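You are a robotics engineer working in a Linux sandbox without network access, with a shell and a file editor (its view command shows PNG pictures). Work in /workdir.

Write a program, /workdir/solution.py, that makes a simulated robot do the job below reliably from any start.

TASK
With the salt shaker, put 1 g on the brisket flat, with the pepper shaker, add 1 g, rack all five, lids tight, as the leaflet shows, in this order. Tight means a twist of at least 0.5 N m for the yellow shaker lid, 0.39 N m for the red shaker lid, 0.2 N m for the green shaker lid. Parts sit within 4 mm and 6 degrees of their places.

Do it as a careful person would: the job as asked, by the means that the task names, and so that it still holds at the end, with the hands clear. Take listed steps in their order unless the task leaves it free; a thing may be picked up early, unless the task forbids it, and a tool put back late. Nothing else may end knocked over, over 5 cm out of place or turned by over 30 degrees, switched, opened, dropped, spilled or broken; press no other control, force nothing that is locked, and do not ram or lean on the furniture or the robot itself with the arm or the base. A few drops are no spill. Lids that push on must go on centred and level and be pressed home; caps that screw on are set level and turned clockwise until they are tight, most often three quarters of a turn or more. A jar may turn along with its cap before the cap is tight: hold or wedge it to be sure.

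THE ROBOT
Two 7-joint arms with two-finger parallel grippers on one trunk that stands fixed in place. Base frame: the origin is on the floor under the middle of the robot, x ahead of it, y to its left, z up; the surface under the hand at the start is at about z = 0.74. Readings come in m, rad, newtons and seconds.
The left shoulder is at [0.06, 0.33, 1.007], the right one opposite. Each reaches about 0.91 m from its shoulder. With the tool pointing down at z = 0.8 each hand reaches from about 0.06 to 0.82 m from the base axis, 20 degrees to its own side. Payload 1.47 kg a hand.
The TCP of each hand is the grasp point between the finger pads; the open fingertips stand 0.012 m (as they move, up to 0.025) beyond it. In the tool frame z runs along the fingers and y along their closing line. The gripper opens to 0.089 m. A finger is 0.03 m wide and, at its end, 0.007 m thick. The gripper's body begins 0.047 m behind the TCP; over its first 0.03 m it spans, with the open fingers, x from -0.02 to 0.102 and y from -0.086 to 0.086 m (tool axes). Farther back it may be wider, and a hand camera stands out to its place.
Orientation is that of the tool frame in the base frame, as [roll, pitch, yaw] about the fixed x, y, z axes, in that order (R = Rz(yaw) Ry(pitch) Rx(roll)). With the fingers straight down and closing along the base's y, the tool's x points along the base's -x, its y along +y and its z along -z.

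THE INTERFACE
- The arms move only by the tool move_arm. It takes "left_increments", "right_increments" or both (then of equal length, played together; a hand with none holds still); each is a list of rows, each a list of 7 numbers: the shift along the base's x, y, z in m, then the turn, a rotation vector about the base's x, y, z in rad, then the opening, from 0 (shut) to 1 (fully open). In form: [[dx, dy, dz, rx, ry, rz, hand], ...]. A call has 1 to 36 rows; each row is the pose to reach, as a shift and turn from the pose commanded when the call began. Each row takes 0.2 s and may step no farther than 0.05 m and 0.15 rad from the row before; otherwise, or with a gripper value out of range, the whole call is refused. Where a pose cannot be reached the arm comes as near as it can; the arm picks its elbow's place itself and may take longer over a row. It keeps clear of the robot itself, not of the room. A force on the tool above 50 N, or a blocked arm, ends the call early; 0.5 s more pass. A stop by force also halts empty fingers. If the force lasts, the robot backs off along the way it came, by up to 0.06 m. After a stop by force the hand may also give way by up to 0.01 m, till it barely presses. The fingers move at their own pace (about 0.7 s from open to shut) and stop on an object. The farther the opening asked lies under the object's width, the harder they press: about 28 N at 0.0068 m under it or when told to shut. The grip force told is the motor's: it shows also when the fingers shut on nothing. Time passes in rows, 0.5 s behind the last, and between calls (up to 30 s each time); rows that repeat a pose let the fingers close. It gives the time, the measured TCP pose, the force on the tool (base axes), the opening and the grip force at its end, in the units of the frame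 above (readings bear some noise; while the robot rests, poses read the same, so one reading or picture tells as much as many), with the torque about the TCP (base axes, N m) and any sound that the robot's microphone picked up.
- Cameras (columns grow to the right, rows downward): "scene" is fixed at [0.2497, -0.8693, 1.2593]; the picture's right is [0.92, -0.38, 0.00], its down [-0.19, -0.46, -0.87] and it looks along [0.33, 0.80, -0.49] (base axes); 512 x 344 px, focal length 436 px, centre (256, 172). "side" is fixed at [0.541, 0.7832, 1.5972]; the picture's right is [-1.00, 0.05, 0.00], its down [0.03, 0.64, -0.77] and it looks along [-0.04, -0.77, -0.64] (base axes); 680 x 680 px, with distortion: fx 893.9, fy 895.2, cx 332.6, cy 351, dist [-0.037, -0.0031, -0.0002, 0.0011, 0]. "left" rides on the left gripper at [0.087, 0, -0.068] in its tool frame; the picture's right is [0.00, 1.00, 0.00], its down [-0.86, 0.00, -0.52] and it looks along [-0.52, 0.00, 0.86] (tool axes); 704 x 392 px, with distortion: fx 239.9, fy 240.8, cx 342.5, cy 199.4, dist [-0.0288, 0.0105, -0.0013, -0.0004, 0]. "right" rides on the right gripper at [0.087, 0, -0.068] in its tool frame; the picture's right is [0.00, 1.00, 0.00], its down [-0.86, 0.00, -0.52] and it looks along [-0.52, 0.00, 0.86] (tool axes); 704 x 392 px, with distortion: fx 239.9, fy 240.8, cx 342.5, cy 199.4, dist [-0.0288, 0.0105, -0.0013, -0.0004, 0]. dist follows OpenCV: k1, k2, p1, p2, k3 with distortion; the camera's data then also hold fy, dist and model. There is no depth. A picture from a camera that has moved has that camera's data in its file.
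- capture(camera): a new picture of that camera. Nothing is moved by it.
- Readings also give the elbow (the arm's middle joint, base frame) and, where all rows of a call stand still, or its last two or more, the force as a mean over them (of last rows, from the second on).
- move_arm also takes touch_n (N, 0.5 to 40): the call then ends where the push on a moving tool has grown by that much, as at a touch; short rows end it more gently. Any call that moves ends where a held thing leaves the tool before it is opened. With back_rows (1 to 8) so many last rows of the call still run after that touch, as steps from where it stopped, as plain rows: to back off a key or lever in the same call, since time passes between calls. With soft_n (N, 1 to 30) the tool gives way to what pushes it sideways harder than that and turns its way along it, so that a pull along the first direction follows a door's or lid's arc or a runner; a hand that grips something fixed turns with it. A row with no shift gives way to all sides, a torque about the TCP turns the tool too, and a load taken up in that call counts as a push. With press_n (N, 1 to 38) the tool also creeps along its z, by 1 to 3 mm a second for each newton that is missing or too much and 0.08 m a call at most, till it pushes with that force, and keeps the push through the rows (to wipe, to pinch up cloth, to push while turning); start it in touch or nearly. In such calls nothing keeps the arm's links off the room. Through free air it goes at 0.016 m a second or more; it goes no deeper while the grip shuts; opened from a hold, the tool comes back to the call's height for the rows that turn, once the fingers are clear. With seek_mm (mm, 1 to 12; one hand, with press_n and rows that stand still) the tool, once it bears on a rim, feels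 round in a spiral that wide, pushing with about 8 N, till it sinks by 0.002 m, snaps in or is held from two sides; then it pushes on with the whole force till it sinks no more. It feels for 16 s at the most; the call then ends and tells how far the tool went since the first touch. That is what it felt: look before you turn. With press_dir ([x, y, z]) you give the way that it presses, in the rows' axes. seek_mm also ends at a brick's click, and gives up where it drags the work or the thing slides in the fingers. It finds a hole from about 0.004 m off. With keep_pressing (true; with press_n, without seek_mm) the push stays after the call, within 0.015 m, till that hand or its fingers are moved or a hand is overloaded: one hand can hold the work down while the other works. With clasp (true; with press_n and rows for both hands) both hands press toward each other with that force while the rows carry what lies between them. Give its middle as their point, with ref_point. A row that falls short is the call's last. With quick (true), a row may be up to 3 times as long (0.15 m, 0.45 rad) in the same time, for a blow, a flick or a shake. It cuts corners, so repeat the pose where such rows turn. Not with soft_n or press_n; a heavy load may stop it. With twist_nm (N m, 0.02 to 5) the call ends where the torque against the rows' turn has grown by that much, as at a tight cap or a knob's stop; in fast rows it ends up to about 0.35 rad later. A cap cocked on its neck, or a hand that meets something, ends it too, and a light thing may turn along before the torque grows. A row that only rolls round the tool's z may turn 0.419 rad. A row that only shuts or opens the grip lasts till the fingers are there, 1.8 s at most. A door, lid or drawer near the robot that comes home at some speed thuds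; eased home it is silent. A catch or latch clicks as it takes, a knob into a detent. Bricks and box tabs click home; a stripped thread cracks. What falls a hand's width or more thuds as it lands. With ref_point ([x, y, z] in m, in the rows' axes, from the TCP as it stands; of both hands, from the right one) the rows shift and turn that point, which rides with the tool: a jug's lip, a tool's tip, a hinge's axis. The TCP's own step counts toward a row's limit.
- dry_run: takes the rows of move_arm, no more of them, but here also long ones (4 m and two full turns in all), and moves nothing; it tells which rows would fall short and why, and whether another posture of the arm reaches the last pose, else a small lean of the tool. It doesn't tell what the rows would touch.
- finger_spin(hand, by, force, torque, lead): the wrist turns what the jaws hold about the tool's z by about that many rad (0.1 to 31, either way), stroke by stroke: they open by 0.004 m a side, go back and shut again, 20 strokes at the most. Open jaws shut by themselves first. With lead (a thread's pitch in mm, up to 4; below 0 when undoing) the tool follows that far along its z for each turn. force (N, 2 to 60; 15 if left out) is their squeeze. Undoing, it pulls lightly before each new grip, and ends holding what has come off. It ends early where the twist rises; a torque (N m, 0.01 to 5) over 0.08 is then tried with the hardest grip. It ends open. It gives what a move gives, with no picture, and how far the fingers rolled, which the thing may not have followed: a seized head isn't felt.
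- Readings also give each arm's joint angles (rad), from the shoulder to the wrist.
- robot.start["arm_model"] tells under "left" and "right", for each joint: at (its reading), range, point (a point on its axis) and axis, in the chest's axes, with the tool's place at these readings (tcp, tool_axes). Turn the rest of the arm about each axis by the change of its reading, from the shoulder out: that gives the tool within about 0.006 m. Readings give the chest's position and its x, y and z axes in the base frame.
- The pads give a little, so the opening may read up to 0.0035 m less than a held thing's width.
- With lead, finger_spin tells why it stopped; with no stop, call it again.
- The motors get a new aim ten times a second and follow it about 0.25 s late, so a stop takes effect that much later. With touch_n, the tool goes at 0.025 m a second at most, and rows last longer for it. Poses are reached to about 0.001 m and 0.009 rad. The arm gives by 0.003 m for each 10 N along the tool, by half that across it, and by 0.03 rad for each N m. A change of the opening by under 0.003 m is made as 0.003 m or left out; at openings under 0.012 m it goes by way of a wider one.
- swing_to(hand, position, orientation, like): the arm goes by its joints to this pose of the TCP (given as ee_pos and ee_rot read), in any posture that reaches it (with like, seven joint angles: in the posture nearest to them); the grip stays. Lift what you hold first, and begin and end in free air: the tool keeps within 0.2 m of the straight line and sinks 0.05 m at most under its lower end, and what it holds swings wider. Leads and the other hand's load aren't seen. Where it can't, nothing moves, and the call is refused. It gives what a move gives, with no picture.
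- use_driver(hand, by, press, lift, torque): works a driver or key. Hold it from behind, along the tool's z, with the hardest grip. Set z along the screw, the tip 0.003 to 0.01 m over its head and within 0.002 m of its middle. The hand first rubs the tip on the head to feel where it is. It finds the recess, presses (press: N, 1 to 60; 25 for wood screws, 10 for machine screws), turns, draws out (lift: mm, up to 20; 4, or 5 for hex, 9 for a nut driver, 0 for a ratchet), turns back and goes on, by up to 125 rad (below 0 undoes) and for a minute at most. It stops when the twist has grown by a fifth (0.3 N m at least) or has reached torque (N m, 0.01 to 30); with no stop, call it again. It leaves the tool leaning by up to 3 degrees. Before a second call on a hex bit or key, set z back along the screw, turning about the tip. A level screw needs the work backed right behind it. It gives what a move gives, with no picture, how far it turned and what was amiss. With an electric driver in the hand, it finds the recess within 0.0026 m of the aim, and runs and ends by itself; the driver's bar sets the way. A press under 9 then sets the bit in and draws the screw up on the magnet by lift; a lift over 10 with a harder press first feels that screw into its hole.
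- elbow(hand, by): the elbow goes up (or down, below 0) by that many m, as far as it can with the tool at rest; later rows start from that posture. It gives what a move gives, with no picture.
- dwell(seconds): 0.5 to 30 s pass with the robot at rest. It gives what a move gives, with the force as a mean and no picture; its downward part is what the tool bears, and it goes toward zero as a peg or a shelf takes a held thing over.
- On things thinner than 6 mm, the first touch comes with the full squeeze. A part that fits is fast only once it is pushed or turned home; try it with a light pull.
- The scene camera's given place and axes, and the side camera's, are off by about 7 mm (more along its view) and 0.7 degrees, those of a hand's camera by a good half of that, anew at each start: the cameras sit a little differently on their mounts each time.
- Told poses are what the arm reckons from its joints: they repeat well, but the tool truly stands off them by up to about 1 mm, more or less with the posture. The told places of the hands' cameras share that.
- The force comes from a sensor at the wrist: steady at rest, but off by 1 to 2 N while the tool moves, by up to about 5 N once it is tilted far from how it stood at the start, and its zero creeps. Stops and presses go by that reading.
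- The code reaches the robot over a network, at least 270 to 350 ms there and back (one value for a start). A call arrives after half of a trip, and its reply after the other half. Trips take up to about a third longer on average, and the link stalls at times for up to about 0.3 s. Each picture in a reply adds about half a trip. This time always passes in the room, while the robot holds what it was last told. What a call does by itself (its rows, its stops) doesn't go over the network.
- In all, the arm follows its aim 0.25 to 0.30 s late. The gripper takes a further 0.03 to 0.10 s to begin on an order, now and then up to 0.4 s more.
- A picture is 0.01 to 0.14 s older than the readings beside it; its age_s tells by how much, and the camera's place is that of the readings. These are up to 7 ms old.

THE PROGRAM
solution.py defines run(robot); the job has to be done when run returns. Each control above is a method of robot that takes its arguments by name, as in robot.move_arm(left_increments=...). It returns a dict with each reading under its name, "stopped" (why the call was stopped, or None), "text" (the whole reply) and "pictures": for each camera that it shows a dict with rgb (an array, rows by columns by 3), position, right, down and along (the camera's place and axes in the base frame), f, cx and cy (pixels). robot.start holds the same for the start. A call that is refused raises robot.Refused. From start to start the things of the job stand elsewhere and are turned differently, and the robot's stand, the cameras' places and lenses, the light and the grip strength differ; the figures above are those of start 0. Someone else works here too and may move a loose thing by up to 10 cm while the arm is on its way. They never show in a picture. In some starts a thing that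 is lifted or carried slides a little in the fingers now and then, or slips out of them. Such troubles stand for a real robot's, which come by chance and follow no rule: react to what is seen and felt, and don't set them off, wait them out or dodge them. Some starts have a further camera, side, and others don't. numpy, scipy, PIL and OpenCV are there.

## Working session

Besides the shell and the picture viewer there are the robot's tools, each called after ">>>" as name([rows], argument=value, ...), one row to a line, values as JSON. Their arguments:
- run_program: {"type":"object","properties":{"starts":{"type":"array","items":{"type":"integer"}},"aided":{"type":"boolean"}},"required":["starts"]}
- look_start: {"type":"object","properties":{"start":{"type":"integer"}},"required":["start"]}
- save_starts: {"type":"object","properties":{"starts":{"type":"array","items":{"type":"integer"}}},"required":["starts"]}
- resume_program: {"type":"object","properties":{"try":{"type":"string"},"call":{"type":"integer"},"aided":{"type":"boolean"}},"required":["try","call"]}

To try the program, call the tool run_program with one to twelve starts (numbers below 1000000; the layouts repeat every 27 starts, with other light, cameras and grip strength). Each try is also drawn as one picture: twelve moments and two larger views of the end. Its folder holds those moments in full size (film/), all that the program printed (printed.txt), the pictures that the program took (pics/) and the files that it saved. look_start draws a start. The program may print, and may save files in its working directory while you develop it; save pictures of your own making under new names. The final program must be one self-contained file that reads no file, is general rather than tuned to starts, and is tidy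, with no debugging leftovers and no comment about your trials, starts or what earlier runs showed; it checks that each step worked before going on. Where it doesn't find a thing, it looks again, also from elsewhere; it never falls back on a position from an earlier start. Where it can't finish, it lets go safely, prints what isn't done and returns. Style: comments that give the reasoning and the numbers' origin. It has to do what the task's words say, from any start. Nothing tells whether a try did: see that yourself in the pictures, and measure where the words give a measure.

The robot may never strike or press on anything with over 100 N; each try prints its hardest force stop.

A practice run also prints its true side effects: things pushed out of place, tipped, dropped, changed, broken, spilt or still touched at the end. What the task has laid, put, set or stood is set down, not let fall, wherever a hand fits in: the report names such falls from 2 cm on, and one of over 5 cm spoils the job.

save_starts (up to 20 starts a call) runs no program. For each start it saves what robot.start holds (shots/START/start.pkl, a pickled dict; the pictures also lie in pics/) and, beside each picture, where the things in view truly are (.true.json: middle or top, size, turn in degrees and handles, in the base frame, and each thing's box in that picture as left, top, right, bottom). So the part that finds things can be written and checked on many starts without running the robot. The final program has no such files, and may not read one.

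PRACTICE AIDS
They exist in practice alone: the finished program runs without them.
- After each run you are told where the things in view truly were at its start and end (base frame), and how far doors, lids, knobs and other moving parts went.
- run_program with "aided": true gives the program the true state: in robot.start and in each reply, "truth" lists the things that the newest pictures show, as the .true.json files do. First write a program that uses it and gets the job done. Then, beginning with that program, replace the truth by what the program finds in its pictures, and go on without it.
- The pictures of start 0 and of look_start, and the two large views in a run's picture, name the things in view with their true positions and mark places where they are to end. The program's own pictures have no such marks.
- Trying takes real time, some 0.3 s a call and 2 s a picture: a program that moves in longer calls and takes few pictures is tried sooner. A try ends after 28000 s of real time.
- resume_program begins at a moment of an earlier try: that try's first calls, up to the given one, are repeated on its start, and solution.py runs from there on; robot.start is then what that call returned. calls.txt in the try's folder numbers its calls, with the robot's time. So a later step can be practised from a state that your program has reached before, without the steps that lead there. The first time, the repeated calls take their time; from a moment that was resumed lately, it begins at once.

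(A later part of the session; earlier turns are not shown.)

View /workdir/v/a.png

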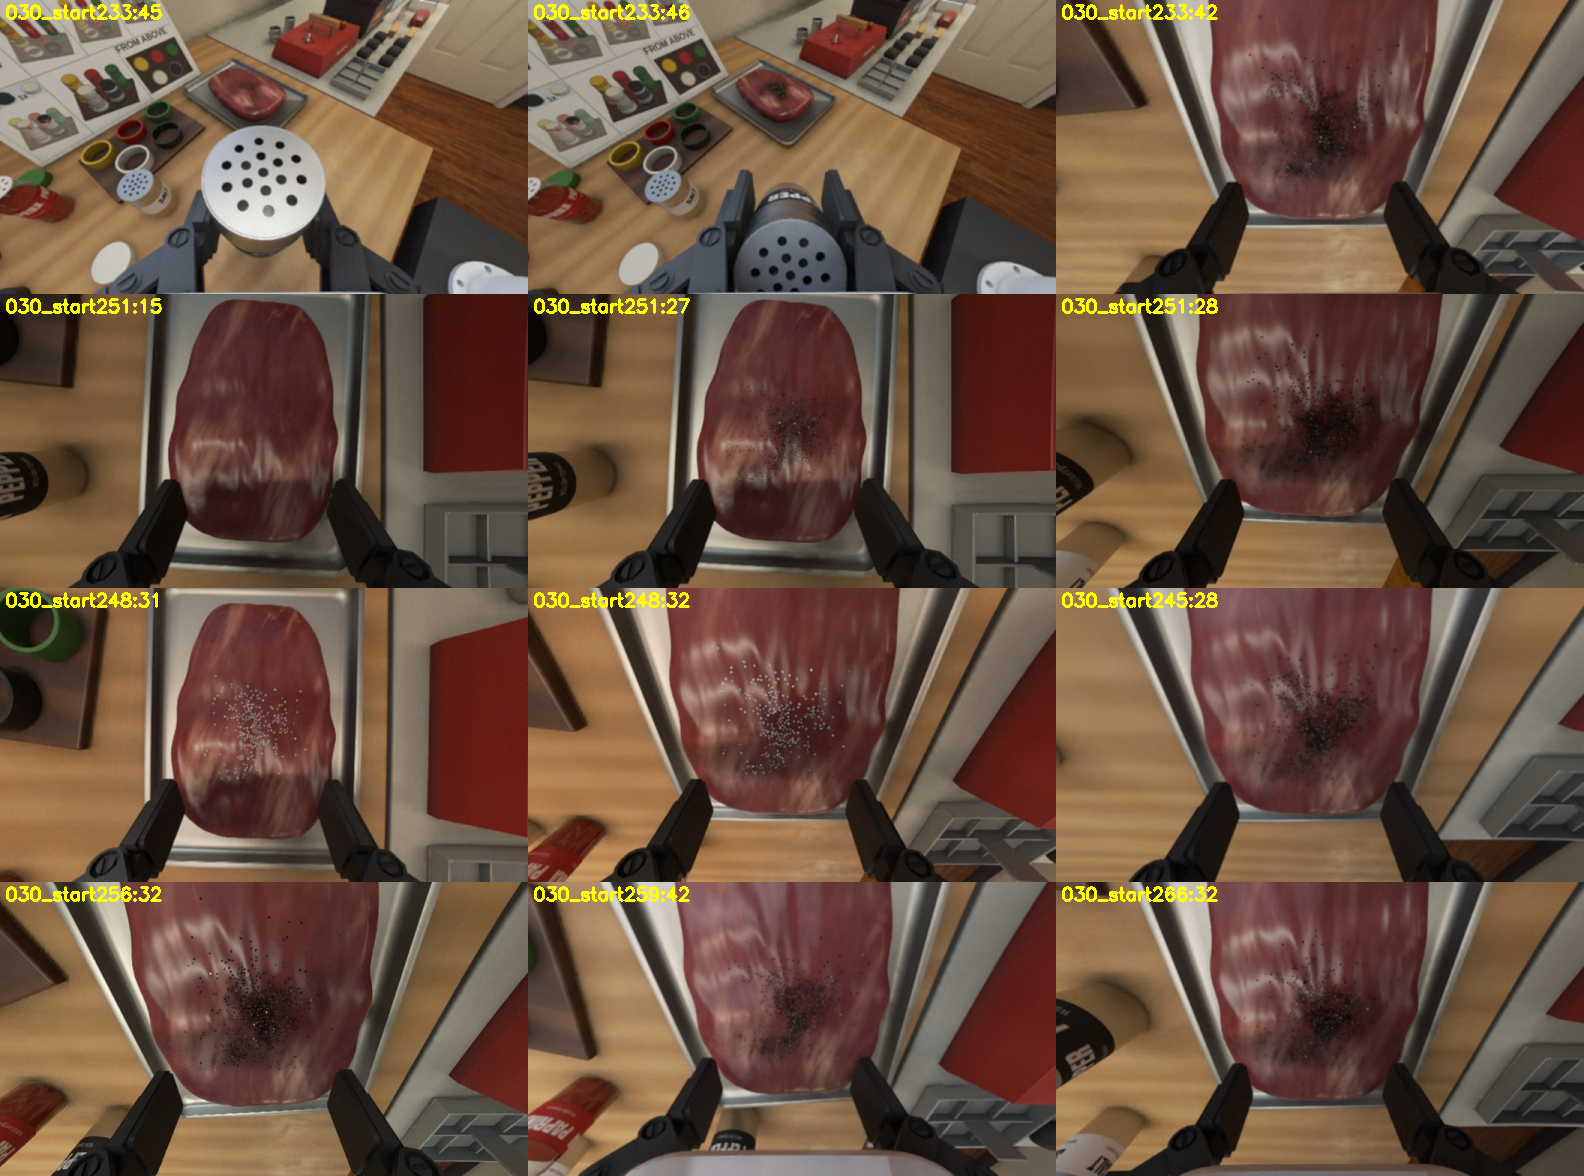

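```bash
cd /workdir && cat build.sh && wc -l src/*.py && cat src/p5_job.py
```

```text
#!/bin/bash
# usage: build.sh final | full | noseason | survey | FILE
cd /workdir
cat src/p*.py > solution.py
[ "$1" = final ] && exit
echo '_TRACED = [n for n in "survey reach_for take set_down take_for_seat line_up insert leave_seated season meat_stays rack press_lid screw_lid run_down tighten check_rack clear_hands stand_up make_room shift".split() if n in Job.__dict__]' >> solution.py
cat dev/wrap.py >> solution.py
case $1 in
full) echo 'def _main(job): job.run()' >> solution.py;;
noseason) printf 'def _main(job):\n    job.strokes_owed = dict.fromkeys(TINS, 0)\n    job.run()\n' >> solution.py;;
survey) printf 'def _main(job):\n    job.survey([arm.view(job.scene.mounts[arm.hand], job.robot.start) for arm in job.arms])\n' >> solution.py;;
*) cat $1 >> solution.py;;
esac
python3 -m py_compile solution.py
  211 src/p0_head.py
  413 src/p1_vision.py
  292 src/p2_scene.py
  188 src/p3_arm.py
  270 src/p4_plan.py
  581 src/p5_job.py
 1955 total
# ---------------------------------------------------------------- the job

# Weighed over many strokes, one stroke gives 0.19 g of salt or 0.10 g of pepper; tipping the
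# tin adds half a stroke's worth.
STROKES_A_GRAM = {"white": 6, "black": 11}
TIGHT = {"yellow": 0.5, "red": 0.39, "green": 0.2}  # N m, from the task

# A hand that is aimed into something fixed pushes with about this many N for each m.
STIFFNESS = 1150.0
# The thread has a 3 mm pitch and seats within a turn and a half.
PITCH = 0.003
RUN_DOWN = 600 * DEG

TRIES = 8  # for each step

# Where each hand looks at the bench from: TCP, azimuth, lean.  At a lean of 31 degrees the
# camera looks straight down.  The upright poses turn it right round, which calibrates it.
SURVEY = {"left": [((0.50, 0.30, 1.02), 0, 31), ((0.68, 0.20, 1.00), -10, 31), ((0.52, 0.05, 1.00), -30, 31),
                   ((0.60, 0.12, 0.99), -110, 0), ((0.62, 0.17, 0.99), 70, 0)],
          "right": [((0.42, -0.40, 1.03), 0, 31), ((0.51, -0.44, 1.04), 0, 31), ((0.62, -0.36, 1.02), 0, 31),
                    ((0.64, -0.12, 1.00), 20, 31), ((0.46, -0.07, 1.00), 35, 31), ((0.58, -0.15, 0.99), -70, 0),
                    ((0.58, -0.15, 0.99), 110, 0)]}


def drawn_in(pose):
    """A pose brought to where nothing tall stands, so that the arm can swing from it."""
    return np.array([min(pose[0][0], 0.6), pose[0][1], max(pose[0][2], 1.0)]), pose[1]


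class Job:
    """The steps of the task, and the skills that they share."""

    def __init__(self, robot):
        self.robot = robot
        self.arms = [Arm(robot, hand) for hand in HANDS]
        self.scene = Scene()
        self.planner = Planner(self.scene, self.arms)
        self.busy = None  # the arm that last worked
        self.strokes_owed = dict(STROKES_A_GRAM)
        self.fastened = set()

    # ------------------------------------------------ going about and looking

    def swing(self, arm, pose):
        arm.resting, self.scene.open_tracks = False, {}
        if self.planner.can_swing(arm, pose):
            arm.swing(pose)
            return
        arm.move([drawn_in(arm.pose)])
        arm.swing(drawn_in(pose))
        arm.move([pose])

    def park(self, arm):
        if not arm.resting:
            self.swing(arm, arm.rest_pose)
            arm.resting = True

    def travel(self, arm, pose):
        """Bring an empty hand to a pose, with the other one out of its way."""
        for other in self.arms:
            if other is not arm:
                self.park(other)
        self.swing(arm, pose)
        self.busy = arm

    def survey(self, views=(), doubtful=None):
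        """Look over the whole bench and find everything; a doubtful part may be placed or not."""
        views = list(views)
        for again in (False, True):
            for arm in self.arms:
                for place, azimuth, lean in SURVEY[arm.hand]:
                    place = np.add(place, (-0.06, 0.05, 0.03) if again else 0.0)
                    self.travel(arm, (place, tool_axes(azimuth * DEG, lean * DEG)))
                    arm.move([arm.aim], FULL_OPEN)  # lets the arm settle for the picture
                    views.append(arm.view(self.scene.mounts[arm.hand]))
            missing = self.scene.take_in(views, fallen=again)
            if doubtful and doubtful.placed and doubtful.name in missing:
                doubtful.placed = False
                missing = self.scene.take_in(views, fallen=again)
                doubtful.placed = doubtful.name in missing
            if not missing:
                return
        raise Trouble("not found: " + ", ".join(missing))

    def look(self, arm):
        """Take a picture.  Gives the things seen, and whether anything has been moved."""
        view = arm.view(self.scene.mounts[arm.hand])
        before = {thing: thing.top for thing in self.scene.exposed()}
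        seen = self.scene.watch(view)
        if arm.load:
            self.see_load(arm, view)
        return seen, any(length(thing.top - top) > 0.012 for thing, top in before.items())

    @staticmethod
    def see_load(arm, view):
        """Measure where the held thing sits in the fingers; it may have slid along its axis."""
        thing, (position, axes) = arm.load, arm.pose
        axis, everywhere = axes @ up_in_tool(arm.lean), np.ones_like(view.clear)
        if (view.place - thing.top) @ axis < 0.02:
            return  # its top faces away from the camera
        top, match, _ = max((fit_top(view, thing, thing.top + slide * axis, everywhere, axis, np.eye(3))
                             for slide in np.arange(-0.015, 0.01, 0.0025)), key=lambda fit: fit[1])
        if match < 0.7:
            return
        # The direction to it is good to 0.7 mm, its distance (told by its size) only to 2 mm.
        ray = unit(top - view.place)
        trusted = axis - (1 - (0.7 / 2) ** 2) * (axis @ ray) * ray
        slide = trusted @ (top - thing.top) / (trusted @ axis)
        height = thing.top @ axis + (slide if abs(slide) > 0.003 else 0.0)
        thing.top = top + ray * (height - top @ axis) / (ray @ axis)
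        arm.grasp = (thing.top - position) @ axes

    # ------------------------------------------------ taking and putting

    def reach_for(self, thing, plan):
        """Bring open fingers round a thing, looking on the way; `plan` chooses the hold."""
        for _ in range(4):
            hold = plan()
            if hold is None:
                raise Trouble(f"no hand gets at the {thing.name}")
            arm = hold.arm
            self.travel(arm, hold.route(thing.top)[-1])
            arm.move([hold.route(thing.top)[-1]], FULL_OPEN)
            seen, moved = self.look(arm)
            if thing not in seen:
                raise Trouble(f"the {thing.name} is not where it was")
            if moved:
                continue
            _, above, hover = hold.route(thing.top)
            arm.way_out = [hover]
            arm.move([above], 2 * thing.radius + PLAY)
            seen, moved = self.look(arm)
            if not moved and thing not in seen:
                # Either it has just gone, or it shows badly from so near.
                arm.move([hover])
                seen, moved = self.look(arm)
                moved |= thing not in seen
                if not moved:
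                    arm.move([above])
            if not moved:
                route = hold.route(thing.top)
                arm.way_out = route[1:]
                if not arm.move([shifted(route[1], -0.005 * UP), route[0]], step=0.005, touch_n=4):
                    self.scene.open_tracks = {}
                    return hold
            self.leave(arm)
        raise Trouble(f"the fingers did not get round the {thing.name}")

    @staticmethod
    def leave(arm):
        """Go the arm's way out, from its nearest pose on."""
        path, arm.way_out = arm.way_out, []
        if path:
            position, axes = arm.pose
            nearest = np.argmin([length(p - position) + 0.1 * length(rotvec_of(r @ axes.T)) for p, r in path])
            arm.move(path[nearest:])

    @staticmethod
    def pinch(arm, thing):
        arm.grip(0.0)
        if abs(arm.width - 2 * thing.radius) > 0.007:
            raise Trouble(f"the fingers shut to {arm.width:.3f} m, which is not the {thing.name}")

    def take(self, thing, plan):
        """Pick a thing up and bring it to the travelling height; returns the arm."""
        arm = self.reach_for(thing, plan).arm
        self.lift(arm, thing)
        return arm

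    def lift(self, arm, thing):
        self.pinch(arm, thing)
        position, axes = arm.pose
        arm.grasp = (thing.top - position) @ axes * (1, 0, 1)  # the fingers centre it between them
        arm.lean = np.arctan2(thing.axis @ axes[:, 0], -thing.axis @ axes[:, 2])
        arm.load, thing.held, thing.stood, thing.lying = thing, True, thing.top, None
        self.leave(arm)
        self.look(arm)

    def let_go(self, arm):
        arm.aim = arm.pose
        opening = 2 * arm.load.radius + PLAY
        arm.forget_load()
        arm.grip(opening)
        self.scene.open_tracks = {}
        self.leave(arm)

    def set_down(self, arm, spots):
        """Stand the load on the bench, at the first of these places that it can be brought to."""
        for spot in spots[:12]:
            plan = self.planner.room_at(arm.load, spot) > 0.003 and self.planner.placing(arm, spot, False)
            if not plan:
                continue
            hold, path = plan
            route = hold.route(spot)
            arm.move(path)
            if self.look(arm)[1]:
                return self.set_down(arm, spots)
            hold.grasp, arm.way_out = arm.grasp, route[1:]
            arm.move([route[1]])
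            touched = arm.move([hold.pose(spot, -0.022)], step=0.005, touch_n=3)
            # A thing that has slid in the fingers touches a few mm early; a lid under it, 17 mm.
            if touched and arm.load.top[2] < spot[2] + 0.012:
                return self.let_go(arm)
            self.leave(arm)
        raise Trouble(f"found no place to stand the {arm.load.name}")

    def shift(self, thing, spots):
        """Move a thing to where it is easier to get at."""
        def plan():
            return next(filter(None, (self.planner.transfer(thing, spot, False, self.busy) for spot in spots[:4])), None)

        self.set_down(self.take(thing, plan), spots)

    def make_room(self, thing, plan):
        """If no hold can be planned, move away the neighbours that are in the way."""
        loose = [other for other in self.scene.parts() if other is not thing and not other.placed
                 and other.lying is None and thing.gap(other.top) < 0.15]
        loose.sort(key=lambda other: thing.gap(at_height(other.top, thing.top[2])))
        for away in (chosen for count in range(3) for chosen in combinations(loose[:4], count)):
            for other in away:
                other.held = True  # plans pass over what is held
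            helps = plan()
            for other in away:
                other.held = False
            if helps:
                for other in away:
                    self.shift(other, [spot for spot in self.planner.free_spots(other, other.top)
                                       if thing.gap(spot) > 0.14])
                return

    def stand_up(self, shaker):
        """Take a shaker that has fallen over, and stand it on the bench again."""
        self.make_room(shaker, partial(self.planner.lying_hold, shaker))
        hold = self.planner.lying_hold(shaker)
        if hold is None:
            raise Trouble(f"no hand gets at the fallen {shaker.name}")
        arm, (seat, above, hover) = hold.arm, hold.route(shaker.top)
        self.travel(arm, hover)
        arm.way_out = [above, hover]
        arm.move([hover, above], 2 * shaker.radius + 1.5 * PLAY)
        if arm.move([shifted(above, -0.005 * UP), seat], step=0.005, touch_n=4):
            raise Trouble(f"the fingers did not get round the fallen {shaker.name}")
        self.lift(arm, shaker)
        self.set_down(arm, self.planner.free_spots(shaker, shaker.top))

    def take_for_seat(self, thing):
        """Take a part by a hold that serves at its seat, by way of the bench's middle if none does."""
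        def plan():
            return self.planner.transfer(thing, self.scene.seat_of(thing), True, self.busy)

        if not plan():
            self.shift(thing, self.planner.free_spots(thing, np.array([0.52, 0.0, BENCH])))
        return self.take(thing, plan)

    def line_up(self, arm):
        """Carry the load to just short of its seat, and look at both from there; returns the hold."""
        thing, host = arm.load, self.scene.host_of(arm.load)
        for _ in range(4):
            plan = self.planner.placing(arm, self.scene.seat_of(thing), True)
            if plan is None:
                raise Trouble(f"the {thing.name} cannot be brought to its seat")
            hold, path = plan
            aside, hover = hold.route(self.scene.seat_of(thing))[2:]
            arm.move(path + [hover])
            seen, moved = self.look(arm)
            if not moved and hover[0][2] > aside[0][2] + 0.02:
                arm.way_out = [hover]
                arm.move([aside, aside])
                near, moved = self.look(arm)
                seen += near
            if moved:
                self.leave(arm)
            elif host in seen or host.kind == "ring" and any(t.kind == "ring" or t.placed for t in seen):
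                hold.grasp = arm.grasp
                return hold
            else:
                break
        raise Trouble(f"the {host.name} is not where it was")

    def insert(self, arm):
        """Lower a shaker into its ring or a lid over its shaker, feeling for the middle."""
        hold, thing = self.line_up(arm), arm.load
        seat = self.scene.seat_of(thing)
        # The rims meet this far above the seat, and a lid rests on its thread or bead 4 mm above it.
        rim, sunk = (RING_TOP - CADDY_FLOOR, 0.011) if thing.kind == "shaker" else (0.0135, 0.0085)
        route = hold.route(seat)
        arm.way_out = [route[1], route[-1]]
        arm.move([route[1], hold.pose(seat, rim + 0.008)])
        for _ in range(12):
            arm.move([hold.pose(seat, rim + 0.005)])
            arm.tare()
            arm.move([hold.pose(seat, rim + 0.002), hold.pose(seat, -0.008)], step=0.003, touch_n=3)
            while thing.top[2] > seat[2] + sunk:
                # A rim that is only grazed lets it by at a little more push.
                arm.move([shifted(arm.aim, -0.004 * UP)], pressing=True)
                force, moment = arm.wrench(thing.top - thing.height * UP, 2)
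                if force[2] > 2:
                    break
                arm.move([shifted(arm.pose, (seat[2] - 0.008 - thing.top[2]) * UP)], step=0.003, touch_n=3)
            if thing.top[2] <= seat[2] + sunk:
                return hold
            # It stands on the rim, and the moment tells on which side.  A lid has to go
            # towards that side, a shaker away from it.
            arm.move([shifted(arm.pose, 0.004 * UP)], pressing=True)
            seat = seat + 0.001 * unit(np.cross(UP, moment)) * (1 if thing.kind == "lid" else -1)
        raise Trouble(f"the {thing.name} does not go down onto its seat")

    def leave_seated(self, arm):
        """Let go of a part at its seat, and see that it stays there."""
        thing = arm.load
        thing.placed = True
        if thing.kind == "shaker" or thing in self.fastened:
            thing.top = at_height(thing.top, self.scene.seat_of(thing)[2])
        self.let_go(arm)
        if thing not in self.look(arm)[0] or length((thing.top - self.scene.host_of(thing).top) * LEVEL) > 0.006:
            raise Trouble(f"the {thing.name} does not show at its seat")

    # ------------------------------------------------ the steps

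    def season(self, colour):
        """Shake a gram out of a tin over the brisket, and stand the tin back."""
        tin = self.scene.things["shaker", colour]
        if not self.strokes_owed[colour]:
            return
        if not self.planner.side_hold(tin, tin.top):
            self.shift(tin, [spot for spot in self.planner.free_spots(tin, tin.top)[:30]
                             if self.planner.side_hold(tin, spot)])
        arm = self.take(tin, lambda: self.planner.side_hold(tin, tin.top))
        place = tin.stood
        for _ in range(3):
            plans = self.planner.seasonings(arm, tin, arm.grasp, arm.lean, arm.pose)
            path, poses = next((plan for plan in plans if arm.can_follow(plan[0] + plan[1][::3])), (None, None))
            if not path:
                raise Trouble("the brisket is out of reach")
            arm.move(path)
            if self.meat_stays(arm):
                break
        arm.way_out = poses[::-1]
        arm.play([(pose, 0.0) for pose in poses + poses[-1:]])
        # Up and down as fast as rows go; each end is repeated so that the stroke is whole.
        stroke = [(shifted(poses[-1], SHAKING_STROKE * UP), 0.0)] * 2 + [(poses[-1], 0.0)] * 2
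        while self.strokes_owed[colour]:
            count = min(6, self.strokes_owed[colour])
            self.strokes_owed[colour] -= count
            arm.play(stroke * count, quick=True)
        self.leave(arm)
        self.set_down(arm, [place] + self.planner.free_spots(tin, place))

    def meat_stays(self, arm):
        """The tin hides the meat from its own hand, so the other hand checks that it is still there."""
        other = next(a for a in self.arms if a is not arm)
        side = np.sign(arm.shoulder[1])
        pose = self.planner.viewpoint(other, self.scene.meat, side * DEG * np.array([90, 75, 60]), 0.32, 50 * DEG)
        if pose is None:
            return True
        self.swing(other, pose)
        view = other.view(self.scene.mounts[other.hand])
        self.park(other)
        meat = meat_sighting(view, view.clear_above(MEAT_TOP, self.scene.parts()))
        # From so low a viewpoint its middle is only good to 25 mm.
        if meat is None or length(meat - self.scene.meat) < 0.035:
            return True
        self.scene.meat = meat
        return False

    def rack(self, colour):
        shaker = self.scene.things["shaker", colour]
        if not shaker.placed:
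            arm = self.take_for_seat(shaker)
            self.insert(arm)
            self.leave_seated(arm)

    def press_lid(self, colour):
        """Put a tin's lid on and press it until it clicks."""
        lid = self.scene.things["lid", colour]
        if not lid.placed:
            arm = self.take_for_seat(lid)
            self.insert(arm)
        elif lid in self.fastened:
            return
        else:
            arm = self.take_hold_of_seated(lid)
        rest, give = arm.aim, np.zeros(3)
        # It clicks at 11 to 14 N; the pads begin to slip at 30 N.
        for push in (8, 14, 18, 22, 26):
            give += (arm.wrench(lid.top)[0] - push * UP) / STIFFNESS
            arm.move([shifted(rest, give)], step=0.004, pressing=True)
            if "snap" in arm.reply["text"]:
                self.fastened.add(lid)
                break
        arm.move([arm.pose], step=0.005, pressing=True)
        self.leave_seated(arm)
        if lid not in self.fastened:
            raise Trouble(f"the {lid.name} did not click")

    def take_hold_of_seated(self, lid):
        def plan():
            holds = [hold for arm in self.arms for hold in self.planner.holds(arm, lid, lid.top, LEANS)]
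            return min(holds, key=lambda hold: hold.cost + 3 * hold.lean, default=None)

        hold = self.reach_for(lid, plan)
        arm = hold.arm
        self.pinch(arm, lid)
        arm.tare()
        arm.load, arm.grasp, arm.lean, lid.held = lid, hold.grasp, hold.lean, True
        return arm

    def screw_lid(self, colour):
        """Put a jar's lid on, run it down its thread and tighten it."""
        lid = self.scene.things["lid", colour]
        if not lid.placed:
            arm = self.take_for_seat(lid)
            self.insert(arm)
            self.leave_seated(arm)
        plans = []

        def plan():
            plans[:] = [self.planner.screwing(lid)]
            return plans[0] and plans[0][0]

        # The goal lies 15 % and the sensor's noise above what the task asks.
        goal, best, turns = 1.15 * TIGHT[colour] + 0.02, 0.0, RUN_DOWN
        for _ in range(4):
            hold = self.reach_for(lid, plan)
            _, span, way = plans[0]
            self.run_down(hold, span, turns)
            best = max(best, self.tighten(hold, way, goal))
            lid.top = at_height(lid.top, self.scene.seat_of(lid)[2])
            self.leave(hold.arm)
            if best >= goal:
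                break
            turns = RUN_DOWN / 2 if best < 0.15 else 0.0  # under 0.15 N m it has not met its seat yet
        if best < 1.06 * TIGHT[colour]:
            raise Trouble(f"the {lid.name} took only {best:.2f} N m")
        self.fastened.add(lid)

    def press_down(self, arm, pose, push):
        """Push straight down from a pose; returns the offset of the aim that does it.

        The arm gives slantwise, so the sideways force is measured and taken out.
        """
        give = -push * UP / STIFFNESS
        arm.move([shifted(pose, give)], step=0.005, pressing=True)
        return give + (arm.wrench(pose[0])[0] - push * UP) / STIFFNESS

    def run_down(self, hold, span, total):
        """Turn a lid clockwise in strokes, pressing so that its thread takes and the jar stands still."""
        arm, lid, azimuth = hold.arm, hold.thing, hold.azimuth
        loose = 2 * lid.radius + 0.008

        def arc(start, end):
            azimuths = np.linspace(start, end, int(abs(end - start) / ROW_TWIST) + 2)
            return [replace(hold, azimuth=a).pose(lid.top) for a in azimuths]

        give = None
        while total > 0:
            end = max(span[1], span[0] - max(total, 0.5))
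            arm.play([(pose, loose) for pose in arc(azimuth, span[0])])
            stroke = arc(span[0], end)
            arm.move(stroke[:1])
            if give is None:
                arm.tare()
            self.pinch(arm, lid)
            if give is None:
                give = self.press_down(arm, stroke[0], 9.0)
            arm.play([(shifted(stroke[0], give / 2), 0.0)] * 2
                     + [(shifted(pose, give - UP * PITCH * k * ROW_TWIST / (2 * np.pi)), 0.0)
                        for k, pose in enumerate(stroke)] + [(stroke[-1], 0.0)] * 3 + [(stroke[-1], loose)])
            total, azimuth = total - (span[0] - end), end
        arm.play([(pose, loose) for pose in arc(azimuth, hold.azimuth)])

    def tighten(self, hold, way, goal):
        """Twist a lid with its jar wedged in the ring; returns the greatest twist that it bore.

        Upright, the jar turns along from 0.1 N m on.  Pressed with 10 N and tilted against
        its ring with 5 N, it holds 0.7 N m; from 7 N on the caddy would slide.
        """
        arm, lid = hold.arm, hold.thing
        start = hold.pose(lid.top)
        arm.move([start])
        self.pinch(arm, lid)
        arm.tare(3)
        upright = give = self.press_down(arm, start, 10.0)
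        axis = turn(WEDGE_TILT * np.cross(UP, way)) @ UP
        twist, torques, best = 0.0, [0.0], 0.0
        for _ in range(28):
            arm.move([shifted(wedged(start, lid.top, way, WEDGE_TILT, twist), give)], step=0.005, twist=0.07,
                     pressing=True)
            force, moment = arm.wrench(posed(hold.grasp, arm.pose))
            torques.append(moment @ axis)
            best = max(best, np.mean(torques[-2:]))  # one reading is good to 0.02 N m
            if best >= goal or twist >= WEDGE_TWIST:
                break
            lack = 5.0 * way - 10.0 * UP + force
            give = give + 0.9 * lack / STIFFNESS
            if lack @ way < 1.5:
                twist += 0.06
        # Ease the twist and the wedge, stand the jar up still pressed, and only then unload it.
        twist -= 0.03
        arm.move([shifted(wedged(start, lid.top, way, WEDGE_TILT, twist), give - 5.0 * way / STIFFNESS),
                  shifted(wedged(start, lid.top, way, 0.0, twist), upright), wedged(start, lid.top, way, 0.0, twist)],
                 step=0.005, twist=0.05, pressing=True)
        arm.grip(2 * lid.radius + 0.008)
        arm.way_out = [shifted(arm.aim, 0.035 * UP)] + hold.route(lid.top)[-1:]
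        return best

    def check_rack(self):
        """See from above that all five lids sit over their rings."""
        unseen = {self.scene.things["lid", colour] for colour in COLOURS}
        middle = at_height(self.scene.caddy, BENCH)
        for arm in sorted(self.arms, key=lambda arm: arm is not self.busy):
            pose = self.planner.viewpoint(arm, middle, [azimuth_of(middle - arm.shoulder)], 0.1, 31 * DEG)
            if pose and unseen:
                self.travel(arm, pose)
                arm.move([pose], FULL_OPEN)
                unseen -= {lid for lid in self.look(arm)[0]
                           if length((lid.top - ring_top(self.scene.caddy, lid.colour)) * LEVEL) < 0.006}
        if unseen:
            raise Trouble("not seen in the rack: " + ", ".join(lid.name for lid in unseen))

    # ------------------------------------------------ order and recovery

    def clear_hands(self):
        """Stand down whatever is held, and lift the hands off the work."""
        for arm in self.arms:
            if arm.load and arm.load.placed:
                arm.forget_load()
            if not arm.load and arm.opening < arm.width - 0.003:
                arm.aim = arm.pose
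                arm.grip(min(arm.width + PLAY, FULL_OPEN))
            self.leave(arm)
            if arm.load:
                self.set_down(arm, self.planner.free_spots(arm.load, arm.load.top))

    def steps(self):
        """What is to be done, in order: (name, action, the part that it places)."""
        def part(kind, colour):
            return self.scene.things[kind, colour]

        return ([(f"{SPICE[c]} on the brisket", partial(self.season, c), None) for c in ("white", "black")]
                + [(f"rack the {SPICE[c]}", partial(self.rack, c), part("shaker", c)) for c in JARS]
                + [(f"screw on the {c} lid", partial(self.screw_lid, c), part("lid", c)) for c in JARS]
                + [(f"rack the {SPICE[c]}", partial(self.rack, c), part("shaker", c)) for c in TINS]
                + [(f"press on the {c} lid", partial(self.press_lid, c), part("lid", c)) for c in TINS]
                + [("the last check", self.check_rack, None)])

    def attempt(self, action, part):
        """Run a step; after trouble clear the hands, look over the bench afresh and run it again."""
        for tries_left in range(TRIES - 1, -1, -1):
            try:
                if tries_left < TRIES - 1:
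                    self.clear_hands()
                    self.survey(doubtful=part)
                    for shaker in [thing for thing in self.scene.parts() if thing.lying is not None]:
                        self.stand_up(shaker)
                return action()
            except (Trouble, self.robot.Refused) as trouble:
                print(f"Trouble: {trouble}")
                if not tries_left or str(trouble).startswith("not found"):
                    raise

    def run(self):
        steps = self.steps()
        try:
            self.survey([arm.view(self.scene.mounts[arm.hand], self.robot.start) for arm in self.arms])
            while steps:
                self.attempt(*steps[0][1:])
                steps.pop(0)
        except (Trouble, self.robot.Refused) as trouble:
            print(f"Stopped, {trouble}.  Not done: {', '.join(name for name, _, _ in steps)}.")
        else:
            print("Seasoned, racked and capped.")
        for tidy in [self.clear_hands] + [partial(self.park, arm) for arm in self.arms]:
            try:
                tidy()
            except (Trouble, self.robot.Refused) as trouble:
                print(f"While clearing the hands: {trouble}")


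def run(robot):
    Job(robot).run()
```

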